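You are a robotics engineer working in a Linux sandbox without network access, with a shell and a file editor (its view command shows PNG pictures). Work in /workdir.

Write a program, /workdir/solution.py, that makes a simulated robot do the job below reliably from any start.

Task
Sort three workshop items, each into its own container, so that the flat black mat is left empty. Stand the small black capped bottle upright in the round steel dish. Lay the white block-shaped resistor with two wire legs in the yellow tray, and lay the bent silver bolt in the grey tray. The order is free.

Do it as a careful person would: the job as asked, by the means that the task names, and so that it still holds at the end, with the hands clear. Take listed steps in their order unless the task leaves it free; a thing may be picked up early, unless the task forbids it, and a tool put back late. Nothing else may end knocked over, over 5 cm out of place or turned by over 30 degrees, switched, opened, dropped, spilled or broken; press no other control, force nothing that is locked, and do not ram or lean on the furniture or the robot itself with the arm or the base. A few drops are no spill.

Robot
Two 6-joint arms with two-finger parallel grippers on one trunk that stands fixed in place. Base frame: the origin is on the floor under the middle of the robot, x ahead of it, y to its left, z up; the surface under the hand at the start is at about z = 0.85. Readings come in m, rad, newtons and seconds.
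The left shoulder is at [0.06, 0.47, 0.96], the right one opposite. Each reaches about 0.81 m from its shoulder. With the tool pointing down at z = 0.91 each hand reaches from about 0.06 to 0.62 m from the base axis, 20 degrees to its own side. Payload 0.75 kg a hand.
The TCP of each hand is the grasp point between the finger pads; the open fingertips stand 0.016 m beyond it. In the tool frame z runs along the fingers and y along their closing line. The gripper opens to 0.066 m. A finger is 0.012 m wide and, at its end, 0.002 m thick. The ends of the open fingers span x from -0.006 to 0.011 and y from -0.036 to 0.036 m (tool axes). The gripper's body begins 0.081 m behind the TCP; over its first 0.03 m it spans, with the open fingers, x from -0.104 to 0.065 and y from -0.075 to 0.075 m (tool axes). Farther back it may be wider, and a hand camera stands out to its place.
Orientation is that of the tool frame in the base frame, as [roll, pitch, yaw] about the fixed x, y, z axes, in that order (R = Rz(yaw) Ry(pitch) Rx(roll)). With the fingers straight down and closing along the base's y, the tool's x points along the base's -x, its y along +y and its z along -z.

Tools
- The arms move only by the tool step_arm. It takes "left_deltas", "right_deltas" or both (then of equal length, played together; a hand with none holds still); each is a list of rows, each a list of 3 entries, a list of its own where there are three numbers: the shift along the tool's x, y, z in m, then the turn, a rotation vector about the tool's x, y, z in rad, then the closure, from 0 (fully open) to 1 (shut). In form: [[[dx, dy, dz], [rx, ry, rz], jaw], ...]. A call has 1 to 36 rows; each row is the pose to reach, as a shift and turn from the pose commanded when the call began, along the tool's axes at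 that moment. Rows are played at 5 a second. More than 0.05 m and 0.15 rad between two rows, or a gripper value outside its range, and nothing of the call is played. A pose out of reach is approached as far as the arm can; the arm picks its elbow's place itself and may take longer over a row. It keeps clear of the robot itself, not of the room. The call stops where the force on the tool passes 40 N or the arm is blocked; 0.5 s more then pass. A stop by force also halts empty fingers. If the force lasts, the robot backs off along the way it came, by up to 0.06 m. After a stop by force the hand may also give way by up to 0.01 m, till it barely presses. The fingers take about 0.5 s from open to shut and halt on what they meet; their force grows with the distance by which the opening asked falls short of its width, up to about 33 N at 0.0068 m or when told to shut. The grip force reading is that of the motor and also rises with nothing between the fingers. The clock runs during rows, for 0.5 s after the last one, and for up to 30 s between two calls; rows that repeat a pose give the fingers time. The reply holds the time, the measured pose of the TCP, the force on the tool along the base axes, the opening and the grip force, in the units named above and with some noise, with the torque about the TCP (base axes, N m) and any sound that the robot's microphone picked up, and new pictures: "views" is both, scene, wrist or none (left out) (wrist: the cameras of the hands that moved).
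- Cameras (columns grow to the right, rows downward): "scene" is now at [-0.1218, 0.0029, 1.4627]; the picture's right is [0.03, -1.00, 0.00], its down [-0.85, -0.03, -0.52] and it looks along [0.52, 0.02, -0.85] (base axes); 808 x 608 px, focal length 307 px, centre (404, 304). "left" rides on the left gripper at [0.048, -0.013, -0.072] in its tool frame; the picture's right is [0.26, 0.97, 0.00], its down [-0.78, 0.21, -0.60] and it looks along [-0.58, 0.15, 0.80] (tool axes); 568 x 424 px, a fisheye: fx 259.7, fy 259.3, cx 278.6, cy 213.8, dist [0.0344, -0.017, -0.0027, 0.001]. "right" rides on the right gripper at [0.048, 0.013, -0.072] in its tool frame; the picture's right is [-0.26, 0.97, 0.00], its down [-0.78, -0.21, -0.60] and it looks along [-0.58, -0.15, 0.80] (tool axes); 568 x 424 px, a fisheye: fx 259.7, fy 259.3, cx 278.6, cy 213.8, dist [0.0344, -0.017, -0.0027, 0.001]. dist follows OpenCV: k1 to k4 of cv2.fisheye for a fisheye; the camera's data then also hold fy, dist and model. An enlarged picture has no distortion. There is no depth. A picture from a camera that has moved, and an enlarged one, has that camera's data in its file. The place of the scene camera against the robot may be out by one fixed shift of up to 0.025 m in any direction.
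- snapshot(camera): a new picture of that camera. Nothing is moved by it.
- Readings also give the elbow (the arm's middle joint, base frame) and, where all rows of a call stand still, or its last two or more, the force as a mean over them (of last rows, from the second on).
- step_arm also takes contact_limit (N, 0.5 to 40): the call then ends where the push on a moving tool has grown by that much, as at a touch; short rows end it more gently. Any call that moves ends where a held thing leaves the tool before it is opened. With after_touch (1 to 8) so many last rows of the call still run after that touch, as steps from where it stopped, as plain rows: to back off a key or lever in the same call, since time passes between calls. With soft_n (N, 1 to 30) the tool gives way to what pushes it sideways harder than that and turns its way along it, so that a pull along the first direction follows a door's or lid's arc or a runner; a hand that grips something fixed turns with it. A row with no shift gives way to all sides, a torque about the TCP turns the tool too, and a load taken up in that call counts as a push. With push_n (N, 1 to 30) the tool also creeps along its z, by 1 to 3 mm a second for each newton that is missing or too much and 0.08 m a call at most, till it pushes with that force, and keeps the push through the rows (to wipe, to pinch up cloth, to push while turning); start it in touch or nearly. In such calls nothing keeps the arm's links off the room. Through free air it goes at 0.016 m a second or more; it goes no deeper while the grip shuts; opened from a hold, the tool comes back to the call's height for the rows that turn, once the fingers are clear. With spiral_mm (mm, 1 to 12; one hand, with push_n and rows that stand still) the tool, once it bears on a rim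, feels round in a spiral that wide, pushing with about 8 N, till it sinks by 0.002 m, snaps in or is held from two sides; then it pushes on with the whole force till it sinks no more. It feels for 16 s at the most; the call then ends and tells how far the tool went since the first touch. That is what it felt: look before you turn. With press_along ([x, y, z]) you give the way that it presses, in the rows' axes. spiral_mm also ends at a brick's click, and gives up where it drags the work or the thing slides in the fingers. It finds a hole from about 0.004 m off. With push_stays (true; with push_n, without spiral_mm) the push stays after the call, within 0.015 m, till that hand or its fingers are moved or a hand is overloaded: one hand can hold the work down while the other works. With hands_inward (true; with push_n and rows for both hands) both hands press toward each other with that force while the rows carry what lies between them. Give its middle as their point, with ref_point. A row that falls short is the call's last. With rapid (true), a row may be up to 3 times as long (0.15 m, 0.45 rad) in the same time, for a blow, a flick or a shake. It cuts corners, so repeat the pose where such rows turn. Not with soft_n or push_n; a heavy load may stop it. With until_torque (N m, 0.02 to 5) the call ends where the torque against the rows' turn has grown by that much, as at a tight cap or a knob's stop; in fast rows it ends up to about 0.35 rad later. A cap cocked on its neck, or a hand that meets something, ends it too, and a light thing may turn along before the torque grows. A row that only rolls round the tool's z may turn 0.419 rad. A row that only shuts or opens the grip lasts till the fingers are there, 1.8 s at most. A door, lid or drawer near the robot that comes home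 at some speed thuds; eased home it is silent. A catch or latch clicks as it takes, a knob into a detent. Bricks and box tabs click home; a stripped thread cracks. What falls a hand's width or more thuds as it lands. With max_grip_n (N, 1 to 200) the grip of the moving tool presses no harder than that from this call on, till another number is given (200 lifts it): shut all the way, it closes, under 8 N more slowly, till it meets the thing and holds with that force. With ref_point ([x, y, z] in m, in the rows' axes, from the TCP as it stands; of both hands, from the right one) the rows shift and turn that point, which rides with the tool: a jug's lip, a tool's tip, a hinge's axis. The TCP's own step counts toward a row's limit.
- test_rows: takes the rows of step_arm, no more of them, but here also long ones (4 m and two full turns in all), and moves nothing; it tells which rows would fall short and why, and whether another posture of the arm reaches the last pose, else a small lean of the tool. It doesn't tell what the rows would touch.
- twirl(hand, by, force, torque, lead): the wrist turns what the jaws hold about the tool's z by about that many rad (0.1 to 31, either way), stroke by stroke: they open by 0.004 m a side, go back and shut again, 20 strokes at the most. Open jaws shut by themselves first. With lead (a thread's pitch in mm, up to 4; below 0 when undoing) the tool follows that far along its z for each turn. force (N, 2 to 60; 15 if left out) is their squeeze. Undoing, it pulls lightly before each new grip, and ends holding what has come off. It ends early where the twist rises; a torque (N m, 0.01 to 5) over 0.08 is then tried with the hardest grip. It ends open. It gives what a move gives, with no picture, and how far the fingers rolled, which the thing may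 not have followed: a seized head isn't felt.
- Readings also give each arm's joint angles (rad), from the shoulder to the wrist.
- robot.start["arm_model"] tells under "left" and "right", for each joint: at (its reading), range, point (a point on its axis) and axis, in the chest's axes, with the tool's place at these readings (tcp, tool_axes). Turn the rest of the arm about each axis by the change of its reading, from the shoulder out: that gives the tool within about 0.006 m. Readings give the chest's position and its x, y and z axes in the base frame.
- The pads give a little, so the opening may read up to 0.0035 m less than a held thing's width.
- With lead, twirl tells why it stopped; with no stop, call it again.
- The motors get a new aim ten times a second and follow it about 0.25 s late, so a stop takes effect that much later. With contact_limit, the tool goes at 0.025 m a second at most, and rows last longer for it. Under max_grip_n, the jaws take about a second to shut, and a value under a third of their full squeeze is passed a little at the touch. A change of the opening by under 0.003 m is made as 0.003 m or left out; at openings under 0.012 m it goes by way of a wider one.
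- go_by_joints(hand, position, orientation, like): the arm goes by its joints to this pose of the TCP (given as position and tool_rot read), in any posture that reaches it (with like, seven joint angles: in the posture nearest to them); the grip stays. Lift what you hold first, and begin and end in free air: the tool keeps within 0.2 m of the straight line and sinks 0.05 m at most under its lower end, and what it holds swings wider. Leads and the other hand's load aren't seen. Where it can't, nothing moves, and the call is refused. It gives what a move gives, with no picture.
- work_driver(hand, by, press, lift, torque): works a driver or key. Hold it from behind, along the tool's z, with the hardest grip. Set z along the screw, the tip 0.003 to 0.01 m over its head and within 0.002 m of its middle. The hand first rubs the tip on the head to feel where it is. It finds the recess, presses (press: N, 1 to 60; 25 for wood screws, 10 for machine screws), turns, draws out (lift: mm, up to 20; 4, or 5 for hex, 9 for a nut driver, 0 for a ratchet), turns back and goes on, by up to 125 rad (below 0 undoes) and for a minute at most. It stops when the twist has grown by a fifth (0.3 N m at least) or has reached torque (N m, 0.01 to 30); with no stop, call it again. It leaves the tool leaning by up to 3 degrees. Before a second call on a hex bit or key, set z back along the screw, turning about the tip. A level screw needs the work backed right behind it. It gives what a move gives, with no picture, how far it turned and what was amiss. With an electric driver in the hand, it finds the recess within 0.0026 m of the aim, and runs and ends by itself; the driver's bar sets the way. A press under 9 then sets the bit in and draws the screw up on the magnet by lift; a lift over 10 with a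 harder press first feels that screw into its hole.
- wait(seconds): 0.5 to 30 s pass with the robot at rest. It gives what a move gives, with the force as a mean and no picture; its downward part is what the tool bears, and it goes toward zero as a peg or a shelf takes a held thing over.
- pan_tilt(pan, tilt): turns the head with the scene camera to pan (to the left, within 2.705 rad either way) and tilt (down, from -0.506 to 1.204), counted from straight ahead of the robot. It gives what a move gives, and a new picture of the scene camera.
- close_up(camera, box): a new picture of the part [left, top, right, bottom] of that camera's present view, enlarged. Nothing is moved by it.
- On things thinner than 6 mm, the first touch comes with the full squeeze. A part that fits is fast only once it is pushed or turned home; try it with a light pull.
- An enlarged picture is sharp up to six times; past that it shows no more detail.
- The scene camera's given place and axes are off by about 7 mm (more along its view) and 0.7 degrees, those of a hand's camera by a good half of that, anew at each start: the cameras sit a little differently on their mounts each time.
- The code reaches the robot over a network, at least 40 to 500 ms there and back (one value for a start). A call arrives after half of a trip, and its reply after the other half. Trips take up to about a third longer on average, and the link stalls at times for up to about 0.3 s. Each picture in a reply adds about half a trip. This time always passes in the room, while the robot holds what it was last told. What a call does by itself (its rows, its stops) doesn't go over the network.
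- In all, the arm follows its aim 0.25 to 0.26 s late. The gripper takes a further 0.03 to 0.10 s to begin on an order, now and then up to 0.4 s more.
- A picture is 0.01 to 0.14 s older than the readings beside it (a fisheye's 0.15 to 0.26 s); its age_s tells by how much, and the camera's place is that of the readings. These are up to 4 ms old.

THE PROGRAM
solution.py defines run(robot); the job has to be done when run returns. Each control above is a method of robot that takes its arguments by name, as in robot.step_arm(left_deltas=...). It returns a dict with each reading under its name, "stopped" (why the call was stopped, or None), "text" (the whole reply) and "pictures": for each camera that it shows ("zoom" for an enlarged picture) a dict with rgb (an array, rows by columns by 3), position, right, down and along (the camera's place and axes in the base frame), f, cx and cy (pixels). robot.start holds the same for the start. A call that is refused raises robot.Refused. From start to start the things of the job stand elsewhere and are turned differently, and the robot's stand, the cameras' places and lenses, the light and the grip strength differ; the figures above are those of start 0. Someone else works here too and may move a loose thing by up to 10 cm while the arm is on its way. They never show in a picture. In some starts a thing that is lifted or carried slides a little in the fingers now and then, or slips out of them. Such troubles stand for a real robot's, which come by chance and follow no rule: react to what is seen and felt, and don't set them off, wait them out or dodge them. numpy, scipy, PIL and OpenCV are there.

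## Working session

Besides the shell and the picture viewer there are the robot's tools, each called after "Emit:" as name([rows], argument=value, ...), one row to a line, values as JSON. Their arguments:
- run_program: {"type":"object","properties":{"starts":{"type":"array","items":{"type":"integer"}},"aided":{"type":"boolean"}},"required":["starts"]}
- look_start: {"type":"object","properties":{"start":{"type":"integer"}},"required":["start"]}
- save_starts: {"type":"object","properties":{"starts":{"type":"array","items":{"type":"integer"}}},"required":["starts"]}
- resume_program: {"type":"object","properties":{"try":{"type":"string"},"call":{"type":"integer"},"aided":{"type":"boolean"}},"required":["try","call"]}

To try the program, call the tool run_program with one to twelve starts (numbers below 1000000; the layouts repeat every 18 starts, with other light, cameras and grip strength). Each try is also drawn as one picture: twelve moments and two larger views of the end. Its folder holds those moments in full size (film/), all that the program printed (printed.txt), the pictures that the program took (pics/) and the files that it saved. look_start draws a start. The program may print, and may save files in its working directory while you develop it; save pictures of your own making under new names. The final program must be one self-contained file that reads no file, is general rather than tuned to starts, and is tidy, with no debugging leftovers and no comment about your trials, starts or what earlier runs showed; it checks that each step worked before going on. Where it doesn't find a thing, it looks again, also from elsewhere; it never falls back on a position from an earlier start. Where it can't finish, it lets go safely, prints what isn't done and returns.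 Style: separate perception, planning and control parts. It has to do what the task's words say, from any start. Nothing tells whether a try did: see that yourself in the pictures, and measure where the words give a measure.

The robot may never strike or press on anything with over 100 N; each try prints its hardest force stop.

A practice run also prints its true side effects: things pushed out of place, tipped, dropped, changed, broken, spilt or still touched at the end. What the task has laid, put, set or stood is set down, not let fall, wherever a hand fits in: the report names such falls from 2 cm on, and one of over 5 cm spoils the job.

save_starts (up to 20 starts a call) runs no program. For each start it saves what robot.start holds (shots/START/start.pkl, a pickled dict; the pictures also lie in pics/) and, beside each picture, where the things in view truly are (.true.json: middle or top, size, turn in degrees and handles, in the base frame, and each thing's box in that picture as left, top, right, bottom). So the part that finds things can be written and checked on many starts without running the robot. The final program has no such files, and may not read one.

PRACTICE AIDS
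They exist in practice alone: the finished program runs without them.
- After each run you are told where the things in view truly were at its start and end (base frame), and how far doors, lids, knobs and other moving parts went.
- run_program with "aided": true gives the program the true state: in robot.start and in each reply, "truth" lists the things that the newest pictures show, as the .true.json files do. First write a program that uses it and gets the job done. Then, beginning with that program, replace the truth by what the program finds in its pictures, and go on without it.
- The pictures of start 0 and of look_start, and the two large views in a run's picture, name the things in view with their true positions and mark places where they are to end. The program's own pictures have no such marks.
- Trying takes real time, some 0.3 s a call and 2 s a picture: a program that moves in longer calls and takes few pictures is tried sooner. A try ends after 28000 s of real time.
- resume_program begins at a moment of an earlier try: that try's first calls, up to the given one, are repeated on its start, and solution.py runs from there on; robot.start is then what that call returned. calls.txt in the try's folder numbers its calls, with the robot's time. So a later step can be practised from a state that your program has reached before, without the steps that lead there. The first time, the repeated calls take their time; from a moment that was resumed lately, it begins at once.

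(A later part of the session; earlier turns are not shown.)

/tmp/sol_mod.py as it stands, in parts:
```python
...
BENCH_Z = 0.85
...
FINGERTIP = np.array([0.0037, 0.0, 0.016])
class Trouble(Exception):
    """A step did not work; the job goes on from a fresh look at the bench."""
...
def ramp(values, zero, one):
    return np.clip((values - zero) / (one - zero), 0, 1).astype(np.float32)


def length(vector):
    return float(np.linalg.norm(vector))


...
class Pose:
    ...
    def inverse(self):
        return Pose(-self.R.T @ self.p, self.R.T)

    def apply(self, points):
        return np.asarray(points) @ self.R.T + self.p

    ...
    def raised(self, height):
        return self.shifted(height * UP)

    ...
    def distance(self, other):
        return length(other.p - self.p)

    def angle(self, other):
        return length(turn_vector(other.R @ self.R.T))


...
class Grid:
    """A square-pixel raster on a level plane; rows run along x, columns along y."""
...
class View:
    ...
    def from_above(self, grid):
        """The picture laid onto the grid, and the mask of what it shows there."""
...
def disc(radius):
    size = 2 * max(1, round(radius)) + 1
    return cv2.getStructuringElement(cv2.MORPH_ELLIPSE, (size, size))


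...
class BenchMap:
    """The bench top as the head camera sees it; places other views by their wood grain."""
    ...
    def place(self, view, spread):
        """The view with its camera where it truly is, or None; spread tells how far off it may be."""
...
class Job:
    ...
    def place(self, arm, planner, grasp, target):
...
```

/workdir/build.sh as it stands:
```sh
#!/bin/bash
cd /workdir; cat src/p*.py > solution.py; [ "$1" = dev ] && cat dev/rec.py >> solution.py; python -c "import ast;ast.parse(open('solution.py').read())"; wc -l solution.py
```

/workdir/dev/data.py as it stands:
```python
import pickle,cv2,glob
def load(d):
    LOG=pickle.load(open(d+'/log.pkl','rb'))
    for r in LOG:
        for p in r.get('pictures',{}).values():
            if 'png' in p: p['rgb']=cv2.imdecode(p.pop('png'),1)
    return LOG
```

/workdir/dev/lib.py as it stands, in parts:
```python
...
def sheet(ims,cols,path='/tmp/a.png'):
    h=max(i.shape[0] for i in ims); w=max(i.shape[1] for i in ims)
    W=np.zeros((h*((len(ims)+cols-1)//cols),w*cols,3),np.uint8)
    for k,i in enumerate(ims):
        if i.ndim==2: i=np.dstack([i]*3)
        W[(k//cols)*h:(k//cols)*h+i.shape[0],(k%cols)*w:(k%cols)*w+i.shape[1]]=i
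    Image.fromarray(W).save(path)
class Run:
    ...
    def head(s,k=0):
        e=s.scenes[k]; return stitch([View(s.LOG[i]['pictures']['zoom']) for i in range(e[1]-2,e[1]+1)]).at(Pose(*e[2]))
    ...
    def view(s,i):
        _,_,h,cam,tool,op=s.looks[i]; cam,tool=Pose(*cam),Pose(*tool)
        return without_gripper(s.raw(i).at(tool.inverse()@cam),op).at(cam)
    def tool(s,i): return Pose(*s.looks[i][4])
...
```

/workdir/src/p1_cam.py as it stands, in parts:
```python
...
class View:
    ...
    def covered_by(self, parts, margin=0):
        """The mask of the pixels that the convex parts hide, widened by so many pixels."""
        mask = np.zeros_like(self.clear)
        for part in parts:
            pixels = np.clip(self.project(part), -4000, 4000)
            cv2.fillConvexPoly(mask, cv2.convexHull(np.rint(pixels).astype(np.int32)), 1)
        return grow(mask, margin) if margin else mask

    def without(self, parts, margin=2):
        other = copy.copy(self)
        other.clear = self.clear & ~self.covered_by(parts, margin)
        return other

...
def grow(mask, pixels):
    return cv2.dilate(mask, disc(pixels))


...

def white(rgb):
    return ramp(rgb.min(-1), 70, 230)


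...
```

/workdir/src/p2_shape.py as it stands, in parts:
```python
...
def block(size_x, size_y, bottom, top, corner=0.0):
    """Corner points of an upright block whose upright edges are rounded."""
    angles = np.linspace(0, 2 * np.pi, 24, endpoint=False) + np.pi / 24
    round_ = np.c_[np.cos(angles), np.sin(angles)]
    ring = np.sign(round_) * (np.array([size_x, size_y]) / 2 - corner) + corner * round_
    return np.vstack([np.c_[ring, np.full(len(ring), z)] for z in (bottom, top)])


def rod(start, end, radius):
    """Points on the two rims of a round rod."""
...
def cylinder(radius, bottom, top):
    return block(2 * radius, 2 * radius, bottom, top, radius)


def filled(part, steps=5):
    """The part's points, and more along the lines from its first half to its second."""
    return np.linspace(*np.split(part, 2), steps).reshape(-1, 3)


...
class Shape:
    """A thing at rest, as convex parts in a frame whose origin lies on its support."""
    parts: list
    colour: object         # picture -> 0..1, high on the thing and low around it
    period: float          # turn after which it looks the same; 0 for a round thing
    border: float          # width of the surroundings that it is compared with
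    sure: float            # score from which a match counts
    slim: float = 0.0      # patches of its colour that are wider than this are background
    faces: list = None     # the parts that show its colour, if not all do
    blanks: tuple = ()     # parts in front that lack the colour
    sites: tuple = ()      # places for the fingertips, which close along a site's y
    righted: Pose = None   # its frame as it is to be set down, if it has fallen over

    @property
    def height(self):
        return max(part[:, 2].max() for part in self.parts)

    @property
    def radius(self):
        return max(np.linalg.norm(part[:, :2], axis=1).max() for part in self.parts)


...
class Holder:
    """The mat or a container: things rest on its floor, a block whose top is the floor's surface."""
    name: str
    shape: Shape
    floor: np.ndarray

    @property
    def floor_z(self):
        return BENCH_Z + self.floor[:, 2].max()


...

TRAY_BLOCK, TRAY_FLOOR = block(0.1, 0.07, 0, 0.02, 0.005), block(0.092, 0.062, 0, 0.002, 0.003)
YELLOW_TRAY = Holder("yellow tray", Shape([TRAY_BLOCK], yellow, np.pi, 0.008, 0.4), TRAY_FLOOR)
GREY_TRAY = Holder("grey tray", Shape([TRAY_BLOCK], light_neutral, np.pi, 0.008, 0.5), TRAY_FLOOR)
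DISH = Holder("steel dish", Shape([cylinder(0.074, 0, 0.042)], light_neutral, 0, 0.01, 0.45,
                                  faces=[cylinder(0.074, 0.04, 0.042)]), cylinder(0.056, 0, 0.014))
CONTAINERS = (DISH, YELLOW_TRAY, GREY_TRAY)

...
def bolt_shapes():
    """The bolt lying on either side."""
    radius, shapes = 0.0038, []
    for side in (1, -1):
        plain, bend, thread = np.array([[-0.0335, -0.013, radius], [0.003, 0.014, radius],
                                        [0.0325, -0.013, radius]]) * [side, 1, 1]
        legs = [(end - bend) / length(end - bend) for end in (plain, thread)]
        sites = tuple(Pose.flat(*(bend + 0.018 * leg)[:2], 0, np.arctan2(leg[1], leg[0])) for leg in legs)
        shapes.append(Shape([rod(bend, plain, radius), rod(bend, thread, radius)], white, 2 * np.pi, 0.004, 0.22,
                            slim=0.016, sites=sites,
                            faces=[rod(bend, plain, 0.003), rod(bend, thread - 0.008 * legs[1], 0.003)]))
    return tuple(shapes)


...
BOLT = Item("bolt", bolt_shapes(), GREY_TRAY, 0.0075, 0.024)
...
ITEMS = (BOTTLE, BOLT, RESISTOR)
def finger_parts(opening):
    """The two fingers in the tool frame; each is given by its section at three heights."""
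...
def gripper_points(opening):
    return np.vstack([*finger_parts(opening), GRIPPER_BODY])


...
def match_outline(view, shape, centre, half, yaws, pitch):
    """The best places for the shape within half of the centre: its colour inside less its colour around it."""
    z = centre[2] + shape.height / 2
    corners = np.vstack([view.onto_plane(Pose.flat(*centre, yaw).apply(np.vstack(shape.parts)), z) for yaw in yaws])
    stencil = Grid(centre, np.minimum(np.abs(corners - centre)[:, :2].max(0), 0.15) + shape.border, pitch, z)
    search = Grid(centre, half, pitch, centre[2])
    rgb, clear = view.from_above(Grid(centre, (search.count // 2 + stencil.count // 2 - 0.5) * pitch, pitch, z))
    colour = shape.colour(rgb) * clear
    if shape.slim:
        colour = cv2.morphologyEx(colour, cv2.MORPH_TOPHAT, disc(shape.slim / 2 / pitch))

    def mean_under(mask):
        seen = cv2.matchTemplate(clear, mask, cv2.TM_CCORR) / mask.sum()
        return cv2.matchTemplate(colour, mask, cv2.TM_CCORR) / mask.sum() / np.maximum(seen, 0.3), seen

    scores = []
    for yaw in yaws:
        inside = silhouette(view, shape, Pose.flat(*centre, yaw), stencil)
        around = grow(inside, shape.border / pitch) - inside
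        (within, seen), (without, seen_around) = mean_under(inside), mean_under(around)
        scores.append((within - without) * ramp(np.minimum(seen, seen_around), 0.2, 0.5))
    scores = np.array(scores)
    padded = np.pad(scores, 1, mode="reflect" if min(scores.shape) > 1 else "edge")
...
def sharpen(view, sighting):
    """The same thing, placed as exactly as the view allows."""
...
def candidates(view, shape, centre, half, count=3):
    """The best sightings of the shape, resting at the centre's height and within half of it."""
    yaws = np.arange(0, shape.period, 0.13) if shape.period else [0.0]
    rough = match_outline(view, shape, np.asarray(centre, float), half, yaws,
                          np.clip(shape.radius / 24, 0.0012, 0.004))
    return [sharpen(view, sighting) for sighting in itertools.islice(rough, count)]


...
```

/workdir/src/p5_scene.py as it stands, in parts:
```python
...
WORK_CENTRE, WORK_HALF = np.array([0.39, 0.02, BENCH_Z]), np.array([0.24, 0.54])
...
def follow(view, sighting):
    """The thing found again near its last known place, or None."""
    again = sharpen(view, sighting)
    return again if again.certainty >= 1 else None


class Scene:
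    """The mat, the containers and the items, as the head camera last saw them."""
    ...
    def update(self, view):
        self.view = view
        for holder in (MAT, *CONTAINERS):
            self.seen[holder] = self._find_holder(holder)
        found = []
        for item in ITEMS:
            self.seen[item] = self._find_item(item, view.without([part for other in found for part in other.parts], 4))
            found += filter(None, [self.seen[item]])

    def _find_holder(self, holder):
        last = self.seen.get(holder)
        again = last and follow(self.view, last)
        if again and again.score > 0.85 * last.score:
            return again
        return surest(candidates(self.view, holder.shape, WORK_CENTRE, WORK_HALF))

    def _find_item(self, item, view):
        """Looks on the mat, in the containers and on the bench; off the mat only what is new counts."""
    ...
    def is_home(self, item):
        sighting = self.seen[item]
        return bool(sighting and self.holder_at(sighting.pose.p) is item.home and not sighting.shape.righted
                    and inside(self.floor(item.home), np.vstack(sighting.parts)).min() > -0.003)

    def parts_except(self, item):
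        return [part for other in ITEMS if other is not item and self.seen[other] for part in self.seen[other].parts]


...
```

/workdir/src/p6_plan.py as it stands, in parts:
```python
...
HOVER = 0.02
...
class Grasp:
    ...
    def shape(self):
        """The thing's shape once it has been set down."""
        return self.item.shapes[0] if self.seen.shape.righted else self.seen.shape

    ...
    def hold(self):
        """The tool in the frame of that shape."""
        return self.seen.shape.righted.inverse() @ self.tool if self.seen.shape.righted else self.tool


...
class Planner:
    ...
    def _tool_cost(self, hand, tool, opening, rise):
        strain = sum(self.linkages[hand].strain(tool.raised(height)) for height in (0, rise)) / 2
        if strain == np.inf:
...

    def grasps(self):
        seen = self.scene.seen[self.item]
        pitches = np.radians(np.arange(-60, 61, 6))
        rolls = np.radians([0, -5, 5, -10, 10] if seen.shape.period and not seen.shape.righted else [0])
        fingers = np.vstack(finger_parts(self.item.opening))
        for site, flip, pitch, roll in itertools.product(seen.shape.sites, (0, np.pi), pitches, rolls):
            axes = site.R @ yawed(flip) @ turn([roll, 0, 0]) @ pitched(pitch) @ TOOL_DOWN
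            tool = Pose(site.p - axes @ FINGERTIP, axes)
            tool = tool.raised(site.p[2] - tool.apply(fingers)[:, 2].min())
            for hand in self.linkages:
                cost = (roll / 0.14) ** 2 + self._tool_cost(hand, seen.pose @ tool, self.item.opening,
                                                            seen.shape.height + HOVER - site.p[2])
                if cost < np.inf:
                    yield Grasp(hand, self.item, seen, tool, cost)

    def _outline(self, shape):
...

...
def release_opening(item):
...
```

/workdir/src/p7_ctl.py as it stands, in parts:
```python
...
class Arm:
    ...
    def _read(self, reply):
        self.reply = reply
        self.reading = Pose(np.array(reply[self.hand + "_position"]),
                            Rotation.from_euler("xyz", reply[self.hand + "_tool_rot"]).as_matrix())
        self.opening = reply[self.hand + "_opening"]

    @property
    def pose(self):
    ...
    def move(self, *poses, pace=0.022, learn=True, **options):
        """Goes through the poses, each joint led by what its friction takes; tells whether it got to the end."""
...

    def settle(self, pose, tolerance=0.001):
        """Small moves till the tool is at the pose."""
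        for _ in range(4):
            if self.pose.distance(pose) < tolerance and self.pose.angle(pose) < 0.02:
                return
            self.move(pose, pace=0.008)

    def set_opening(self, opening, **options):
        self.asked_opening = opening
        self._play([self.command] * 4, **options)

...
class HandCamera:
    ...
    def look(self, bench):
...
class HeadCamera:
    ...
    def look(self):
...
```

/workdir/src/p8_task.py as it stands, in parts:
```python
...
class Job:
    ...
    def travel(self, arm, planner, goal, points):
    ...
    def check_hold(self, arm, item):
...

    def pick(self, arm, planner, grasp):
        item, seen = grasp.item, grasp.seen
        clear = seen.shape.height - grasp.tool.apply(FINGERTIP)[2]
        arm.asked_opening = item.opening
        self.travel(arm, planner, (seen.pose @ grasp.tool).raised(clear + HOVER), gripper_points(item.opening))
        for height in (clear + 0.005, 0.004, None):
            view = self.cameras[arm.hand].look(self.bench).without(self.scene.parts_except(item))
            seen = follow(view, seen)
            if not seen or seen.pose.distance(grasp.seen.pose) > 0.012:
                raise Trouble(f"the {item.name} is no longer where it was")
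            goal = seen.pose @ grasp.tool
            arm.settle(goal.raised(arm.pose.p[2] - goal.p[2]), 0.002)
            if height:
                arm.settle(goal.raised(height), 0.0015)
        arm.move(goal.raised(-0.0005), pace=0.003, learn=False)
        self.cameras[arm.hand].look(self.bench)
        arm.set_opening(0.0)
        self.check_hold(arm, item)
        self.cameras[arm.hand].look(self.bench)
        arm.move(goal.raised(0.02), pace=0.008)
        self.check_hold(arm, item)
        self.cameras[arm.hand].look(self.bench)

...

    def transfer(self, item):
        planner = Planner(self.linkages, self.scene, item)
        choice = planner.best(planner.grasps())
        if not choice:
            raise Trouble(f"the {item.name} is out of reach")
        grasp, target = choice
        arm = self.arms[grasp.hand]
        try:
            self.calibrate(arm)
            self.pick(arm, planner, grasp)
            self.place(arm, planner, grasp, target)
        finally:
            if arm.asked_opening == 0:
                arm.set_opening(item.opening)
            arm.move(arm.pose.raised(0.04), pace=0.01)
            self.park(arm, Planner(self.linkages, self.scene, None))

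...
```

View /tmp/a.png

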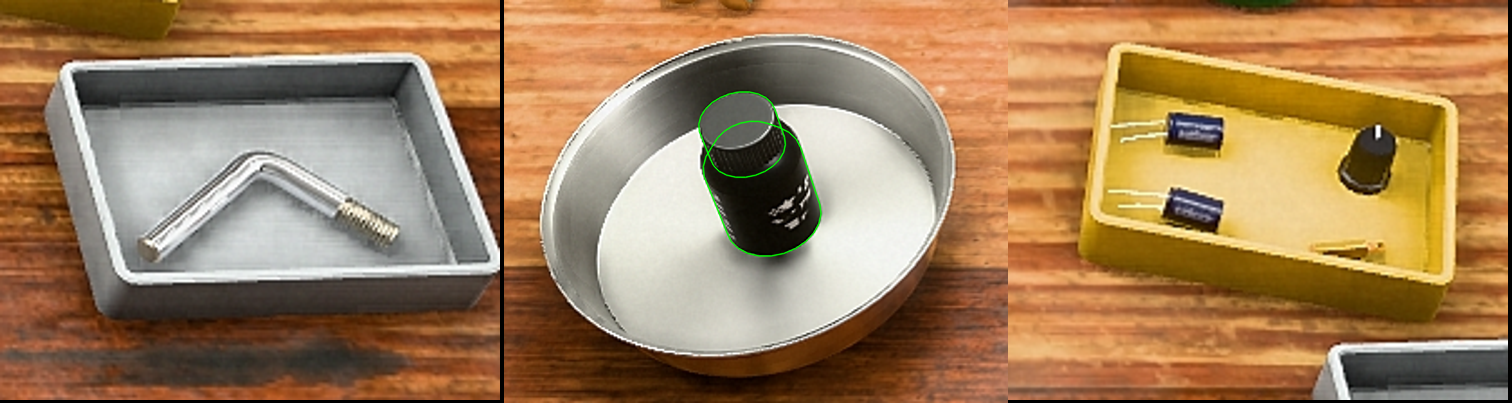

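```bash
cd /workdir && sed -n 119,142p runs/005_start37/dev.txt | cut -c1-200; cd dev; cat > t15.py <<'E'
from lib import *
R=Run('37')
def busy(rgb,pitch):
    g=cv2.GaussianBlur(rgb.min(-1),(0,0),0.0004/pitch)
    return ramp(cv2.morphologyEx(g,cv2.MORPH_GRADIENT,disc(0.0017/pitch)),22,70)
def both(rgb,pitch):
    g=cv2.GaussianBlur(rgb.min(-1),(0,0),0.0004/pitch); k=disc(0.006/pitch)
    return ramp(cv2.morphologyEx(g,cv2.MORPH_CLOSE,k)-cv2.morphologyEx(g,cv2.MORPH_OPEN,k),20,90)
ims=[];B=BenchMap(R.head(0))
for v,c in((R.head(0),(0.379,-0.043,0.859)),(R.head(2),(0.29,-0.282,0.852)),(B.place(R.view(56),(0.02,0.07)),(0.379,-0.043,0.859)),(B.place(R.view(88),(0.02,0.07)),(0.29,-0.282,0.852))):
    g=Grid(c,0.06,0.0005,c[2]+0.004); rgb,cl=v.from_above(g)
    ims+=[rgb.astype(np.uint8),(busy(rgb,0.0005)*255).astype(np.uint8),(both(rgb,0.0005)*255).astype(np.uint8)]
sheet(ims,6)
E
python t15.py
```

```text
[82 144s]  move r tip [ 292.5 -298.2  857. ] err [-1.1 -0.2 -0.2] 0.5deg F [1. 0. 6.] op 6.4 
[83 144s] PLACE FAILED
[83 144s]  look r tip [ 291.4 -298.4  856.8] shift [0. 0. 0.] 0.0deg bias [ -1.1 -15.3   0.8] [-2.4  0.3  3. ]
[83 144s]   follow LOST 0.00 shift [0. 0.] 0.0deg
[84 147s]    truth bent bolt [0.289, -0.27, 0.856] yaw -180.0 tilt 0 [0.85, 0.861]
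[84 147s]  move r tip [ 292.5 -298.2  852. ] err [0.1 0.1 1.2] 0.4deg F [ 0.  1. 10.] op 6.4 
[85 147s] PLACE FAILED
[85 147s]  look r tip [ 292.6 -298.   853.2] shift [0. 0. 0.] 0.0deg bias [ -1.1 -15.3   0.8] [-2.4  0.3  3. ]
[86 149s]    truth bent bolt [0.293, -0.273, 0.856] yaw 180.0 tilt 0 [0.85, 0.861]
[86 149s]    truth scrap tray [0.298, -0.276, 0.86] yaw 92.0 tilt 0 [0.85, 0.87]
[86 149s]  grip r 0.0195 -> 18.9 0.0 tip [ 292.5 -297.6  853.2]
[87 152s]    truth bent bolt [0.293, -0.273, 0.856] yaw -180.0 tilt 0 [0.85, 0.861]
[87 152s]  move r tip [ 292.5 -298.2  869.6] err [-0.2  0.4 -1. ] 0.4deg F [  0.   1. -10.] op 19.2 
[88 152s] PLACE FAILED
[88 152s]  look r tip [ 292.2 -297.8  868.6] shift [0. 0. 0.] 0.0deg bias [ -1.1 -15.3   0.8] [-2.4  0.3  3. ]
[89 155s]  move r tip [ 292.2 -297.8  908.6] err [ 0.9 -0.8  0.2] 0.6deg F [ 1.  0. -9.] op 19.2 
[90 159s]  move r tip [ 266.3 -520.  1084. ] err [-0.7  0.8  0.7] 0.4deg F [-8.  4. -9.] op 19.2 
[94 160s] SCENE black 0 0.94 [358  -1 850] y179; steel 0 0.82 [333 216 850] y0; yellow 0 0.87 [ 392 -233  850] y77; grey 0 0.87 [ 294 -286  850] y92; bottle 0 0.77 [346 218 854] y0; bolt 1 0.38 [ 325 
[94 160s] PLAN bolt right cost 5.31 0.09 lean 10 roll 10 grey tray [ 294.2 -285.5  852. ] y-88
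[95 170s]  move r tip [ 318.  -339.4  879.6] err [-0.9 -0.2 -0.2] 0.2deg F [-2. -1.  4.] op 24.3 
[96 170s] PLACE FAILED
[96 170s]  look r tip [ 317.  -339.7  879.4] shift [0. 0. 0.] 0.0deg bias [ -1.1 -15.3   0.8] [-2.4  0.3  3. ]
[96 170s]   follow  0.45 shift [-16.4   2.2] -2.9deg
[96 170s] TROUBLE the bolt is no longer where it was
```

View /tmp/a.png

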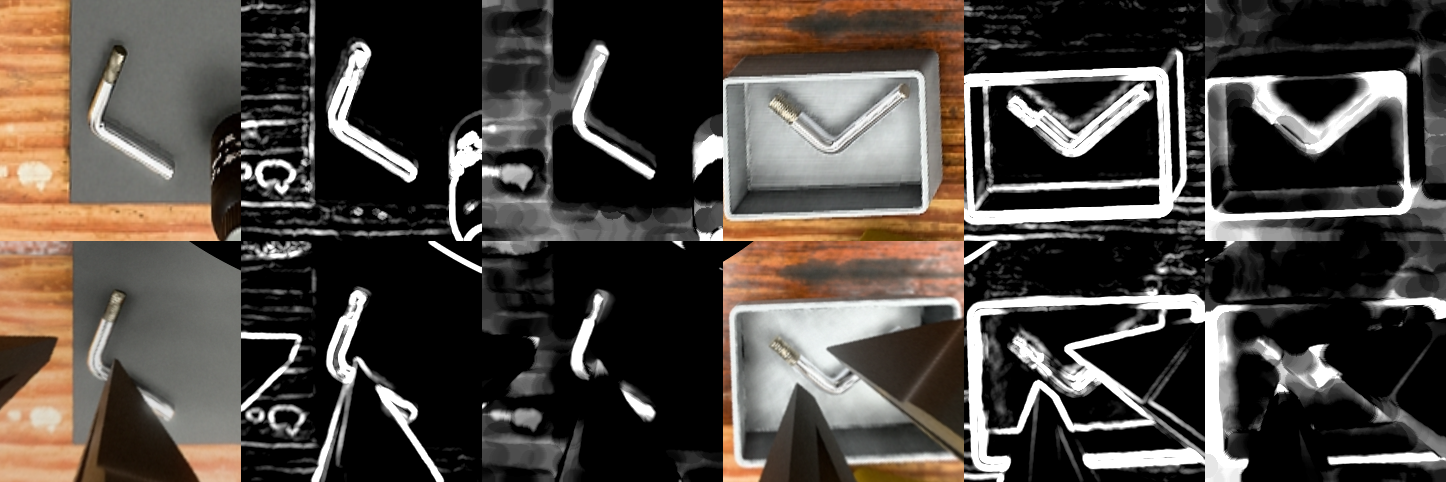

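```bash
cd /workdir/src && cat > ../dev/ed.py <<'E'
def sub(f,a,b):
    f='/workdir/src/'+f if '/' not in f else f
    s=open(f).read(); assert s.count(a)==1,(f,a,s.count(a)); open(f,'w').write(s.replace(a,b))
def between(f,a,b,new):
    """replace from the start of a up to (not including) b"""
    f='/workdir/src/'+f if '/' not in f else f
    s=open(f).read(); assert s.count(a)==1,(f,a,s.count(a)); i=s.index(a); j=s.index(b,i+1) if b else len(s); open(f,'w').write(s[:i]+new+s[j:])
E
cd ../dev && python - <<'E'
from ed import *
sub('p2_shape.py','''    faces: list = None ''','''    glints: bool = False   # it is told by how much its colour varies from point to point
    faces: list = None ''')
sub('p2_shape.py','''white, 2 * np.pi, 0.004, 0.22,
                            slim=0.016, sites=sites,
                            faces=[rod(bend, plain, 0.003), rod(bend, thread - 0.008 * legs[1], 0.003)]))''','''pallor, 2 * np.pi, 0.005, 0.3,
                            glints=True, sites=sites, faces=[rod(bend, end, radius + 0.001) for end in (plain, thread)]))''')
sub('p2_shape.py','''disc(shape.slim / 2 / pitch))
''','''disc(shape.slim / 2 / pitch))
    if shape.glints:
        clear = cv2.erode(clear, disc(0.0022 / pitch))
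        smooth = cv2.GaussianBlur(colour, (0, 0), 0.0004 / pitch)
        colour = ramp(cv2.morphologyEx(smooth, cv2.MORPH_GRADIENT, disc(0.0017 / pitch)), 0.09, 0.27) * clear
''')
sub('p1_cam.py','''def white(rgb):''','''def pallor(rgb):
    return rgb.min(-1) / 255


def white(rgb):''')
sub('p2_shape.py','''    floor: np.ndarray

''','''    floor: np.ndarray
    mouth: np.ndarray = None   # the inner edge of its rim

''')
sub('p2_shape.py','''TRAY_BLOCK, TRAY_FLOOR = block(0.1, 0.07, 0, 0.02, 0.005), block(0.092, 0.062, 0, 0.002, 0.003)
YELLOW_TRAY = Holder("yellow tray", Shape([TRAY_BLOCK], yellow, np.pi, 0.008, 0.4), TRAY_FLOOR)
GREY_TRAY = Holder("grey tray", Shape([TRAY_BLOCK], light_neutral, np.pi, 0.008, 0.5), TRAY_FLOOR)
''','''TRAY_BLOCK = block(0.1, 0.07, 0, 0.02, 0.005)
TRAY_FLOOR, TRAY_MOUTH = (block(0.094, 0.064, z, z, 0.003) for z in (0.002, 0.02))
YELLOW_TRAY = Holder("yellow tray", Shape([TRAY_BLOCK], yellow, np.pi, 0.008, 0.4), TRAY_FLOOR, TRAY_MOUTH)
GREY_TRAY = Holder("grey tray", Shape([TRAY_BLOCK], light_neutral, np.pi, 0.008, 0.5), TRAY_FLOOR, TRAY_MOUTH)
''')
sub('p2_shape.py','''0.042)]), cylinder(0.056, 0, 0.014))''','''0.042)]),
              cylinder(0.056, 0.014, 0.014), cylinder(0.069, 0.042, 0.042))''')
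sub('p5_scene.py','''            self.seen[item] = self._find_item(item, view.without([part for other in found for part in other.parts], 4))
''','''            others = [part for other in found for part in other.parts]
            self.seen[item] = self._find_item(item, self.without_walls(view, item).without(others, 4))
''')
sub('p5_scene.py','''    def _find_holder(''','''    def without_walls(self, view, item):
        """The view less the walls of the containers that are deeper than the item is tall."""
        other = copy.copy(view)
        for holder in CONTAINERS:
            seen = self.seen[holder]
            if seen and holder.shape.height > item.shapes[0].height:
                floor = view.covered_by([self.floor(holder)]) & view.covered_by([seen.pose.apply(holder.mouth)])
                other.clear = other.clear & ~grow(view.covered_by(seen.parts) & ~floor, 2)
        return other

    def _find_holder(''')
sub('p6_plan.py','''            for hand in self.linkages:
                cost = (roll / 0.14) ** 2 + self._tool_cost(''','''            x, y, _ = (tool.inverse().apply(outline) - FINGERTIP).T
            hidden = np.mean((x < 0) & (np.abs(y) > self.item.width))
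            for hand in self.linkages:
                cost = 2 * hidden + (roll / 0.14) ** 2 + self._tool_cost(''')
sub('p6_plan.py','''        fingers = np.vstack(finger_parts(self.item.opening))
''','''        fingers, outline = np.vstack(finger_parts(self.item.opening)), self._outline(seen.shape)
''')
between('p7_ctl.py','    def settle(','    def set_opening','''    def lower(self, pose):
        """Creeps straight down to the pose's height, ending early at a touch; tells whether it touched."""
        free = min(max(self.lift, 4.0), 8.0)
        for _ in range(8):
            left = self.pose.p[2] - pose.p[2]
            if left < 0.0005:
                break
            if not self.move(self.pose.raised(-min(0.7 * left + 0.0003, 0.003)), pace=0.002) or self.lift > free + 5:
                return True
        return False

''')
sub('p7_ctl.py','''        self.opening = reply[self.hand + "_opening"]
''','''        self.opening = reply[self.hand + "_opening"]
        self.lift = reply.get(self.hand + "_mean force", reply[self.hand + "_wrist_force"])[2]
''')
between('p8_task.py','    def pick(','    def transfer(','''    def come_down(self, arm, aim, heights):
        """Lowers the tool toward the pose that aim() gives, from height to height, aiming anew at each."""
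        for height in heights:
            for _ in range(3):
                goal = aim()
                if length((goal.p - arm.pose.p)[:2]) < 0.0035 and goal.angle(arm.pose) < 0.06:
                    break
                arm.move(goal.raised(arm.pose.p[2] - goal.p[2]), pace=0.008)
            if height and not arm.move(goal.raised(height), pace=0.008):
                raise Trouble("the hand was stopped on its way down")
        return goal

    def pick(self, arm, planner, grasp):
        item, seen = grasp.item, grasp.seen

        def aim():
            nonlocal seen
            view = self.cameras[arm.hand].look(self.bench)
            seen = follow(self.scene.without_walls(view, item).without(self.scene.parts_except(item)), seen)
            if not seen or seen.pose.distance(grasp.seen.pose) > 0.012:
                raise Trouble(f"the {item.name} is no longer where it was")
            return seen.pose @ grasp.tool

        clear = seen.shape.height - grasp.tool.apply(FINGERTIP)[2]
        arm.asked_opening = item.opening
        self.travel(arm, planner, (seen.pose @ grasp.tool).raised(clear + HOVER), gripper_points(item.opening))
        goal = self.come_down(arm, aim, (clear + 0.006, 0.005, 0))
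        arm.lower(goal.raised(0.0005))
        arm.set_opening(0.0)
        self.check_hold(arm, item)
        self.cameras[arm.hand].look(self.bench)
        arm.move(arm.pose.raised(0.02), pace=0.008)
        self.check_hold(arm, item)
        self.cameras[arm.hand].look(self.bench)

    def place(self, arm, planner, grasp, target):
        item, holder = grasp.item, target.holder
        held = [grasp.hold.inverse().apply(filled(part)) for part in grasp.shape.parts]
        goal = target.pose @ grasp.hold
        clear = BENCH_Z + holder.shape.height - target.pose.p[2] if holder else 0.0

        def aim():
            self.check_hold(arm, item)
            view = self.cameras[arm.hand].look(self.bench).without([arm.pose.apply(part) for part in held], 6)
            if holder and arm.pose.p[2] > goal.p[2] + clear:
                seen = follow(view, self.scene.seen[holder])
                if not seen or seen.pose.distance(self.scene.seen[holder].pose) > 0.008:
                    print("holder moved?")
            return goal

        self.travel(arm, planner, goal.raised(clear + HOVER), np.vstack([gripper_points(item.width), *held]))
        self.come_down(arm, aim, (clear + 0.006, 0.006, 0))
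        if arm.lower(goal.raised(0.0012)):
            arm.move(arm.pose.raised(0.001))
        self.check_hold(arm, item)
        arm.set_opening(release_opening(item))
        arm.move(arm.pose.raised(grasp.shape.height + 0.01), pace=0.008)
        self.cameras[arm.hand].look(self.bench)

''')
E
cat > t16.py <<'E'
from lib import *
R=Run('37'); S=Scene(R.head(0))
for k in range(3):
    t0=time.time(); S.update(R.head(k)); print({t.name:q and ((q.pose.p*1e3).round(1).tolist(),round(np.degrees(q.pose.yaw),1),round(q.score,2),t.shapes.index(q.shape)) for t,q in S.seen.items() if t in ITEMS},[S.is_home(i) for i in ITEMS],'%.1fs'%(time.time()-t0))
    if k==1: s0=S.seen[BOLT]
B=BenchMap(R.head(0))
for i in (56,62,68,88):
    w=B.place(R.view(i),(0.02,0.07)); s=s0 if i<80 else S.seen[BOLT]; q=sharpen(S.without_walls(w,BOLT),s); print(i,round(q.score,2),(q.pose.p-s.pose.p)*1e3,np.degrees(q.pose.yaw-s.pose.yaw))
v=S.without_walls(R.head(2),BOLT)
print([[round(s.score,2) for s in candidates(v,sh,WORK_CENTRE,WORK_HALF,6)] for sh in BOLT.shapes])
E
python t16.py; cd ..; ./build.sh dev
cat > dev/s.py <<'E'
import sys,glob,re
# short digest of runs: python s.py <run number or prefix> [regex]
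pat=re.compile(sys.argv[2] if len(sys.argv)>2 else r'PLAN|TROUBLE|STOP|SOUND|LOST|REFUSED|Error|CUT|line ')
for d in sorted(glob.glob('/workdir/runs/'+sys.argv[1]+'*')):
    try: L=open(d+'/dev.txt').read().split('\n')
    except FileNotFoundError: print(d,'no log'); continue
    print('==',d.split('/')[-1],'fails',sum('PLACE FAILED' in l for l in L),'looks',sum(' look ' in l for l in L))
    for l in L:
        if pat.search(l): print(l[:210])
E
```

```text
{'bottle': ([395.3, 19.8, 859.0], np.float64(0.0), 0.64, 0), 'bolt': ([378.4, -42.5, 859.0], np.float64(-158.3), 0.72, 0), 'resistor': ([303.7, -34.8, 859.0], np.float64(78.4), 0.66, 0)} [False, False, False] 3.9s
{'bottle': ([337.9, 214.5, 864.0], np.float64(0.0), 0.76, 0), 'bolt': ([378.3, -42.7, 859.0], np.float64(-158.3), 0.71, 0), 'resistor': ([303.6, -34.9, 859.0], np.float64(78.4), 0.65, 0)} [True, False, False] 4.2s
{'bottle': ([337.9, 214.5, 864.0], np.float64(0.0), 0.76, 0), 'bolt': ([289.7, -284.5, 852.0], np.float64(-86.8), 0.65, 0), 'resistor': ([306.4, -28.9, 859.0], np.float64(78.2), 0.64, 0)} [True, True, False] 4.2s
56 0.73 [-0.12 -0.91  0.  ] -1.0369627007349567
62 0.73 [-1.17 -0.58  0.  ] -0.7890931635380946
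68 0.78 [-0.55 -0.65  0.  ] -0.4203793892089258
88 0.49 [-1.16  0.1   0.  ] 3.277131568348103
[[0.49, 0.65, 0.39, 0.59, 0.5, 0.41], [0.46, 0.61, 0.36, 0.59, 0.41, 0.45]]
1430 solution.py
```

Emit:
run_program(starts=[36,38,39,40], aided=true)

```text
start 36: the program ran to its end; ended at 201 s after 109 calls; force stops 0; side effects: none; picture: runs/006_start36/film.png
truly, at the start (base frame, m): flux bottle middle [0.4, 0.18, 0.887], turned -90.0 degrees; dish top [0.361, 0.398, 0.864], turned -83.0 degrees; power resistor middle [0.325, 0.175, 0.863], turned -90.0 degrees; parts tray top [0.414, -0.067, 0.852], turned -87.0 degrees; bent bolt middle [0.388, 0.115, 0.863], turned 81.0 degrees; scrap tray top [0.273, -0.112, 0.852], turned -31.0 degrees; flux bottle cap middle [0.4, 0.18, 0.911], turned -90.0 degrees; scrap tray middle [0.273, -0.112, 0.86], turned -31.0 degrees; capacitor middle [0.4, -0.04, 0.857], turned -95.0 degrees; brass standoff middle [0.399, -0.092, 0.854], turned -67.0 degrees; parts tray middle [0.414, -0.067, 0.86], turned -87.0 degrees; capacitor middle [0.428, -0.036, 0.857], turned -82.0 degrees; steel parts dish middle [0.361, 0.398, 0.871], turned -83.0 degrees; control knob middle [0.43, -0.094, 0.86], turned -87.0 degrees; new carbon filter middle [0.36, 0.15, 0.854], turned -90.0 degrees; ribbon cable middle [0.51, 0.212, 0.911], turned to -0.0 degrees (shut 0.0, open 40.0)
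truly, at the end (base frame, m): flux bottle middle [0.36, 0.398, 0.892], turned -60.0 degrees; dish top [0.361, 0.398, 0.864], turned -83.0 degrees; power resistor middle [0.416, -0.07, 0.856], turned 98.0 degrees; parts tray top [0.414, -0.067, 0.852], turned -87.0 degrees; bent bolt middle [0.271, -0.115, 0.856], turned 57.0 degrees; scrap tray top [0.267, -0.113, 0.852], turned -31.0 degrees; flux bottle cap middle [0.36, 0.398, 0.916], turned -60.0 degrees; board brush middle [0.366, -0.49, 0.858], turned -10.0 degrees; steel parts dish middle [0.361, 0.398, 0.871], turned -83.0 degrees; spliced wire middle [0.47, -0.521, 0.852], turned -82.0 degrees; battery middle [0.492, 0.442, 0.857], turned 7.0 degrees; battery middle [0.488, 0.412, 0.857], turned -10.0 degrees; used carbon filter middle [0.566, -0.61, 0.954], turned -90.0 degrees; brass wool middle [0.488, -0.385, 0.871], slid to -0.0 (shut 0.0, open 0.012); probe lead middle [0.537, 0.545, 0.863]; brass wool pot middle [0.488, -0.385, 0.865], turned -90.0 degrees
truly, parts that move: ribbon cable turns from 0 (shut) to 40 (open) degrees: -0 at the start, -0 to -0 on the way, -0 at the end; brass wool slides from 0 (shut) to 12 (open) mm: -0 at the start, -0 to -0 on the way, -0 at the end; fume fan switch turns from -12 (shut) to 12 (open) degrees: -12 at the start, -12 to -12 on the way, -12 at the end; ribbon cable turns from 0 (shut) to 40 (open) degrees: -0 at the start, -0 to -0 on the way, -0 at the end; ribbon cable turns from 0 (shut) to 40 (open) degrees: -0 at the start, -0 to -0 on the way, -0 at the end; output board turns from 0 (shut) to 40 (open) degrees: 0 at the start, 0 to 0 on the way, 0 at the end; wire loom turns from 0 (shut) to 40 (open) degrees: -0 at the start, -0 to -0 on the way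, 0 at the end; ribbon cable turns from 0 (shut) to 40 (open) degrees: 0 at the start, 0 to 0 on the way, 0 at the end
holder moved?
not home: []

start 38: the program ran to its end; ended at 230 s after 149 calls; force stops 0; side effects: dish was pushed out of place; picture: runs/006_start38/film.png
truly, at the start (base frame, m): flux bottle middle [0.45, -0.02, 0.887], turned -90.0 degrees; dish top [0.36, 0.136, 0.864], turned 40.0 degrees; power resistor middle [0.387, -0.034, 0.863], turned 164.0 degrees; parts tray top [0.348, -0.193, 0.852], turned -104.0 degrees; bent bolt middle [0.4, -0.085, 0.863], turned -90.0 degrees; scrap tray top [0.35, -0.324, 0.852], turned -60.0 degrees; control knob middle [0.356, -0.224, 0.86], turned -104.0 degrees; parts tray middle [0.348, -0.193, 0.86], turned -104.0 degrees; brass standoff middle [0.327, -0.213, 0.854], turned -84.0 degrees; capacitor middle [0.37, -0.167, 0.857], turned -99.0 degrees; capacitor middle [0.342, -0.163, 0.857], turned -112.0 degrees; steel parts dish middle [0.36, 0.136, 0.871], turned 40.0 degrees; scrap tray middle [0.35, -0.324, 0.86], turned -60.0 degrees; flux bottle cap middle [0.45, -0.02, 0.911], turned -90.0 degrees; new carbon filter middle [0.41, -0.05, 0.854], turned -90.0 degrees; desoldering braid middle [0.561, -0.278, 0.854], turned 25.0 degrees
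truly, at the end (base frame, m): flux bottle middle [0.323, 0.223, 0.892], turned -90.0 degrees; dish top [0.324, 0.219, 0.864], turned 42.0 degrees; power resistor middle [0.351, -0.193, 0.856], turned -104.0 degrees; parts tray top [0.348, -0.193, 0.852], turned -104.0 degrees; bent bolt middle [0.354, -0.324, 0.856], turned 28.0 degrees; scrap tray top [0.35, -0.324, 0.852], turned -60.0 degrees; scrap tray middle [0.35, -0.324, 0.86], turned -60.0 degrees; case lid middle [0.415, 0.68, 0.853], turned -78.0 degrees; flux bottle cap middle [0.323, 0.223, 0.916], turned -90.0 degrees; board brush middle [0.416, -0.69, 0.858], turned -10.0 degrees; brass wool middle [0.538, -0.585, 0.871], slid to -0.0 (shut 0.0, open 0.012); brass wool pot middle [0.538, -0.585, 0.865], turned -90.0 degrees; steel parts dish middle [0.324, 0.219, 0.871], turned 42.0 degrees; control knob middle [0.356, -0.224, 0.86], turned -104.0 degrees; brass standoff middle [0.327, -0.213, 0.854], turned -84.0 degrees; probe lead middle [0.587, 0.495, 0.863]
truly, parts that move: brass wool slides from 0 (shut) to 12 (open) mm: -0 at the start, -0 to -0 on the way, -0 at the end; ribbon cable turns from 0 (shut) to 40 (open) degrees: -0 at the start, -0 to -0 on the way, -0 at the end; output board turns from 0 (shut) to 40 (open) degrees: 0 at the start, 0 to 0 on the way, 0 at the end; wire loom turns from 0 (shut) to 40 (open) degrees: -0 at the start, -0 to -0 on the way, -0 at the end; wire loom turns from 0 (shut) to 40 (open) degrees: 0 at the start, 0 to 0 on the way, 0 at the end; wire loom turns from 0 (shut) to 40 (open) degrees: 0 at the start, 0 to 0 on the way, 0 at the end; mode dial turns from 0 (shut) to 270 (open) degrees: 0 at the start, 0 to 0 on the way, 0 at the end; ribbon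 cable turns from 0 (shut) to 40 (open) degrees: -0 at the start, -0 to -0 on the way, -0 at the end
holder moved?
holder moved?
holder moved?
not home: []

start 39: the program ran to its end; ended at 187 s after 108 calls; force stops 0; side effects: none; picture: runs/006_start39/film.png
truly, at the start (base frame, m): flux bottle middle [0.45, 0.13, 0.887], turned -90.0 degrees; dish top [0.391, 0.34, 0.864], turned 92.0 degrees; power resistor middle [0.367, 0.135, 0.863], turned -81.0 degrees; parts tray top [0.459, -0.018, 0.852], turned 7.0 degrees; bent bolt middle [0.4, 0.065, 0.863], turned -90.0 degrees; scrap tray top [0.329, -0.09, 0.852], turned -25.0 degrees; scrap tray middle [0.329, -0.09, 0.86], turned -25.0 degrees; capacitor middle [0.433, -0.034, 0.857], turned -1.0 degrees; flux bottle cap middle [0.45, 0.13, 0.911], turned -90.0 degrees; capacitor middle [0.427, -0.006, 0.857], turned 12.0 degrees; parts tray middle [0.459, -0.018, 0.86], turned 7.0 degrees; control knob middle [0.485, 0.0, 0.86], turned 7.0 degrees; steel parts dish middle [0.391, 0.34, 0.871], turned 92.0 degrees; new carbon filter middle [0.41, 0.1, 0.854], turned -90.0 degrees; ribbon cable middle [0.519, 0.2, 0.866], turned to -0.0 degrees (shut 0.0, open 40.0); ribbon cable middle [0.56, 0.162, 0.911], turned to -0.0 degrees (shut 0.0, open 40.0)
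truly, at the end (base frame, m): flux bottle middle [0.391, 0.34, 0.892], turned -60.0 degrees; dish top [0.391, 0.34, 0.864], turned 92.0 degrees; power resistor middle [0.465, -0.017, 0.856], turned -178.0 degrees; parts tray top [0.459, -0.018, 0.852], turned 7.0 degrees; bent bolt middle [0.33, -0.092, 0.856], turned -116.0 degrees; scrap tray top [0.33, -0.091, 0.852], turned -25.0 degrees; flux bottle cap middle [0.391, 0.34, 0.916], turned -60.0 degrees; board brush middle [0.416, -0.54, 0.858], turned -10.0 degrees; steel parts dish middle [0.391, 0.34, 0.871], turned 92.0 degrees; spliced wire middle [0.52, -0.572, 0.852], turned -82.0 degrees; brass wool middle [0.538, -0.435, 0.871], slid to -0.0 (shut 0.0, open 0.012); brass wool pot middle [0.538, -0.435, 0.865], turned -90.0 degrees; battery middle [0.542, 0.392, 0.857], turned 7.0 degrees; battery middle [0.538, 0.362, 0.857], turned -10.0 degrees; probe lead middle [0.587, 0.495, 0.863]; used carbon filter middle [0.616, -0.66, 0.954], turned -90.0 degrees
truly, parts that move: ribbon cable turns from 0 (shut) to 40 (open) degrees: -0 at the start, -0 to -0 on the way, -0 at the end; ribbon cable turns from 0 (shut) to 40 (open) degrees: -0 at the start, -0 to -0 on the way, -0 at the end; output board turns from 0 (shut) to 40 (open) degrees: 0 at the start, 0 to 0 on the way, 0 at the end; brass wool slides from 0 (shut) to 12 (open) mm: -0 at the start, -0 to -0 on the way, -0 at the end; ribbon cable turns from 0 (shut) to 40 (open) degrees: -0 at the start, -0 to -0 on the way, -0 at the end; wire loom turns from 0 (shut) to 40 (open) degrees: 0 at the start, 0 to 0 on the way, 0 at the end; wire loom turns from 0 (shut) to 40 (open) degrees: -0 at the start, -0 to -0 on the way, -0 at the end; wire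 loom turns from 0 (shut) to 40 (open) degrees: 0 at the start, 0 to 0 on the way, 0 at the end
holder moved?
not home: []

start 40: the program ran to its end; ended at 272 s after 148 calls; force stops 0; side effects: none; picture: runs/006_start40/film.png
truly, at the start (base frame, m): flux bottle middle [0.5, -0.02, 0.887], turned -90.0 degrees; dish top [0.427, 0.204, 0.864], turned -87.0 degrees; power resistor middle [0.425, -0.025, 0.863], turned -90.0 degrees; parts tray top [0.502, -0.242, 0.852], turned 82.0 degrees; bent bolt middle [0.45, -0.085, 0.863], turned -90.0 degrees; scrap tray top [0.39, -0.306, 0.852], turned -62.0 degrees; steel parts dish middle [0.427, 0.204, 0.871], turned -87.0 degrees; flux bottle cap middle [0.5, -0.02, 0.911], turned -90.0 degrees; scrap tray middle [0.39, -0.306, 0.86], turned -62.0 degrees; new carbon filter middle [0.46, -0.05, 0.854], turned -90.0 degrees; control knob middle [0.491, -0.212, 0.86], turned 82.0 degrees; capacitor middle [0.483, -0.27, 0.857], turned 87.0 degrees; parts tray middle [0.502, -0.242, 0.86], turned 82.0 degrees; capacitor middle [0.511, -0.272, 0.857], turned 74.0 degrees; ribbon cable middle [0.569, 0.05, 0.866], turned to -0.0 degrees (shut 0.0, open 40.0); ribbon cable middle [0.61, 0.012, 0.911], turned to -0.0 degrees (shut 0.0, open 40.0)
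truly, at the end (base frame, m): flux bottle middle [0.428, 0.202, 0.892], turned -90.0 degrees; dish top [0.427, 0.204, 0.864], turned -87.0 degrees; power resistor middle [0.501, -0.239, 0.856], turned -104.0 degrees; parts tray top [0.503, -0.241, 0.852], turned 82.0 degrees; bent bolt middle [0.393, -0.306, 0.856], turned 26.0 degrees; scrap tray top [0.389, -0.306, 0.852], turned -62.0 degrees; scrap tray middle [0.389, -0.306, 0.86], turned -62.0 degrees; case lid middle [0.465, 0.68, 0.853], turned -78.0 degrees; board brush middle [0.466, -0.69, 0.858], turned -10.0 degrees; flux bottle cap middle [0.428, 0.202, 0.916], turned -90.0 degrees; brass wool middle [0.588, -0.585, 0.871], slid to -0.0 (shut 0.0, open 0.012); capacitor middle [0.484, -0.269, 0.857], turned 87.0 degrees; brass wool pot middle [0.588, -0.585, 0.865], turned -90.0 degrees; capacitor middle [0.512, -0.271, 0.857], turned 74.0 degrees; steel parts dish middle [0.427, 0.204, 0.871], turned -87.0 degrees; parts tray middle [0.503, -0.241, 0.86], turned 82.0 degrees
truly, parts that move: ribbon cable turns from 0 (shut) to 40 (open) degrees: -0 at the start, -0 to -0 on the way, -0 at the end; ribbon cable turns from 0 (shut) to 40 (open) degrees: -0 at the start, -0 to -0 on the way, -0 at the end; brass wool slides from 0 (shut) to 12 (open) mm: -0 at the start, -0 to -0 on the way, -0 at the end; ribbon cable turns from 0 (shut) to 40 (open) degrees: -0 at the start, -0 to -0 on the way, -0 at the end; wire loom turns from 0 (shut) to 40 (open) degrees: -0 at the start, -0 to -0 on the way, -0 at the end; output board turns from 0 (shut) to 40 (open) degrees: 0 at the start, 0 to 0 on the way, 0 at the end; wire loom turns from 0 (shut) to 40 (open) degrees: -0 at the start, -0 to -0 on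 the way, -0 at the end; wire loom turns from 0 (shut) to 40 (open) degrees: 0 at the start, 0 to 0 on the way, 0 at the end
the resistor is no longer where it was
the resistor is no longer where it was
the resistor is no longer where it was
the resistor is no longer where it was
not home: ['resistor']
```

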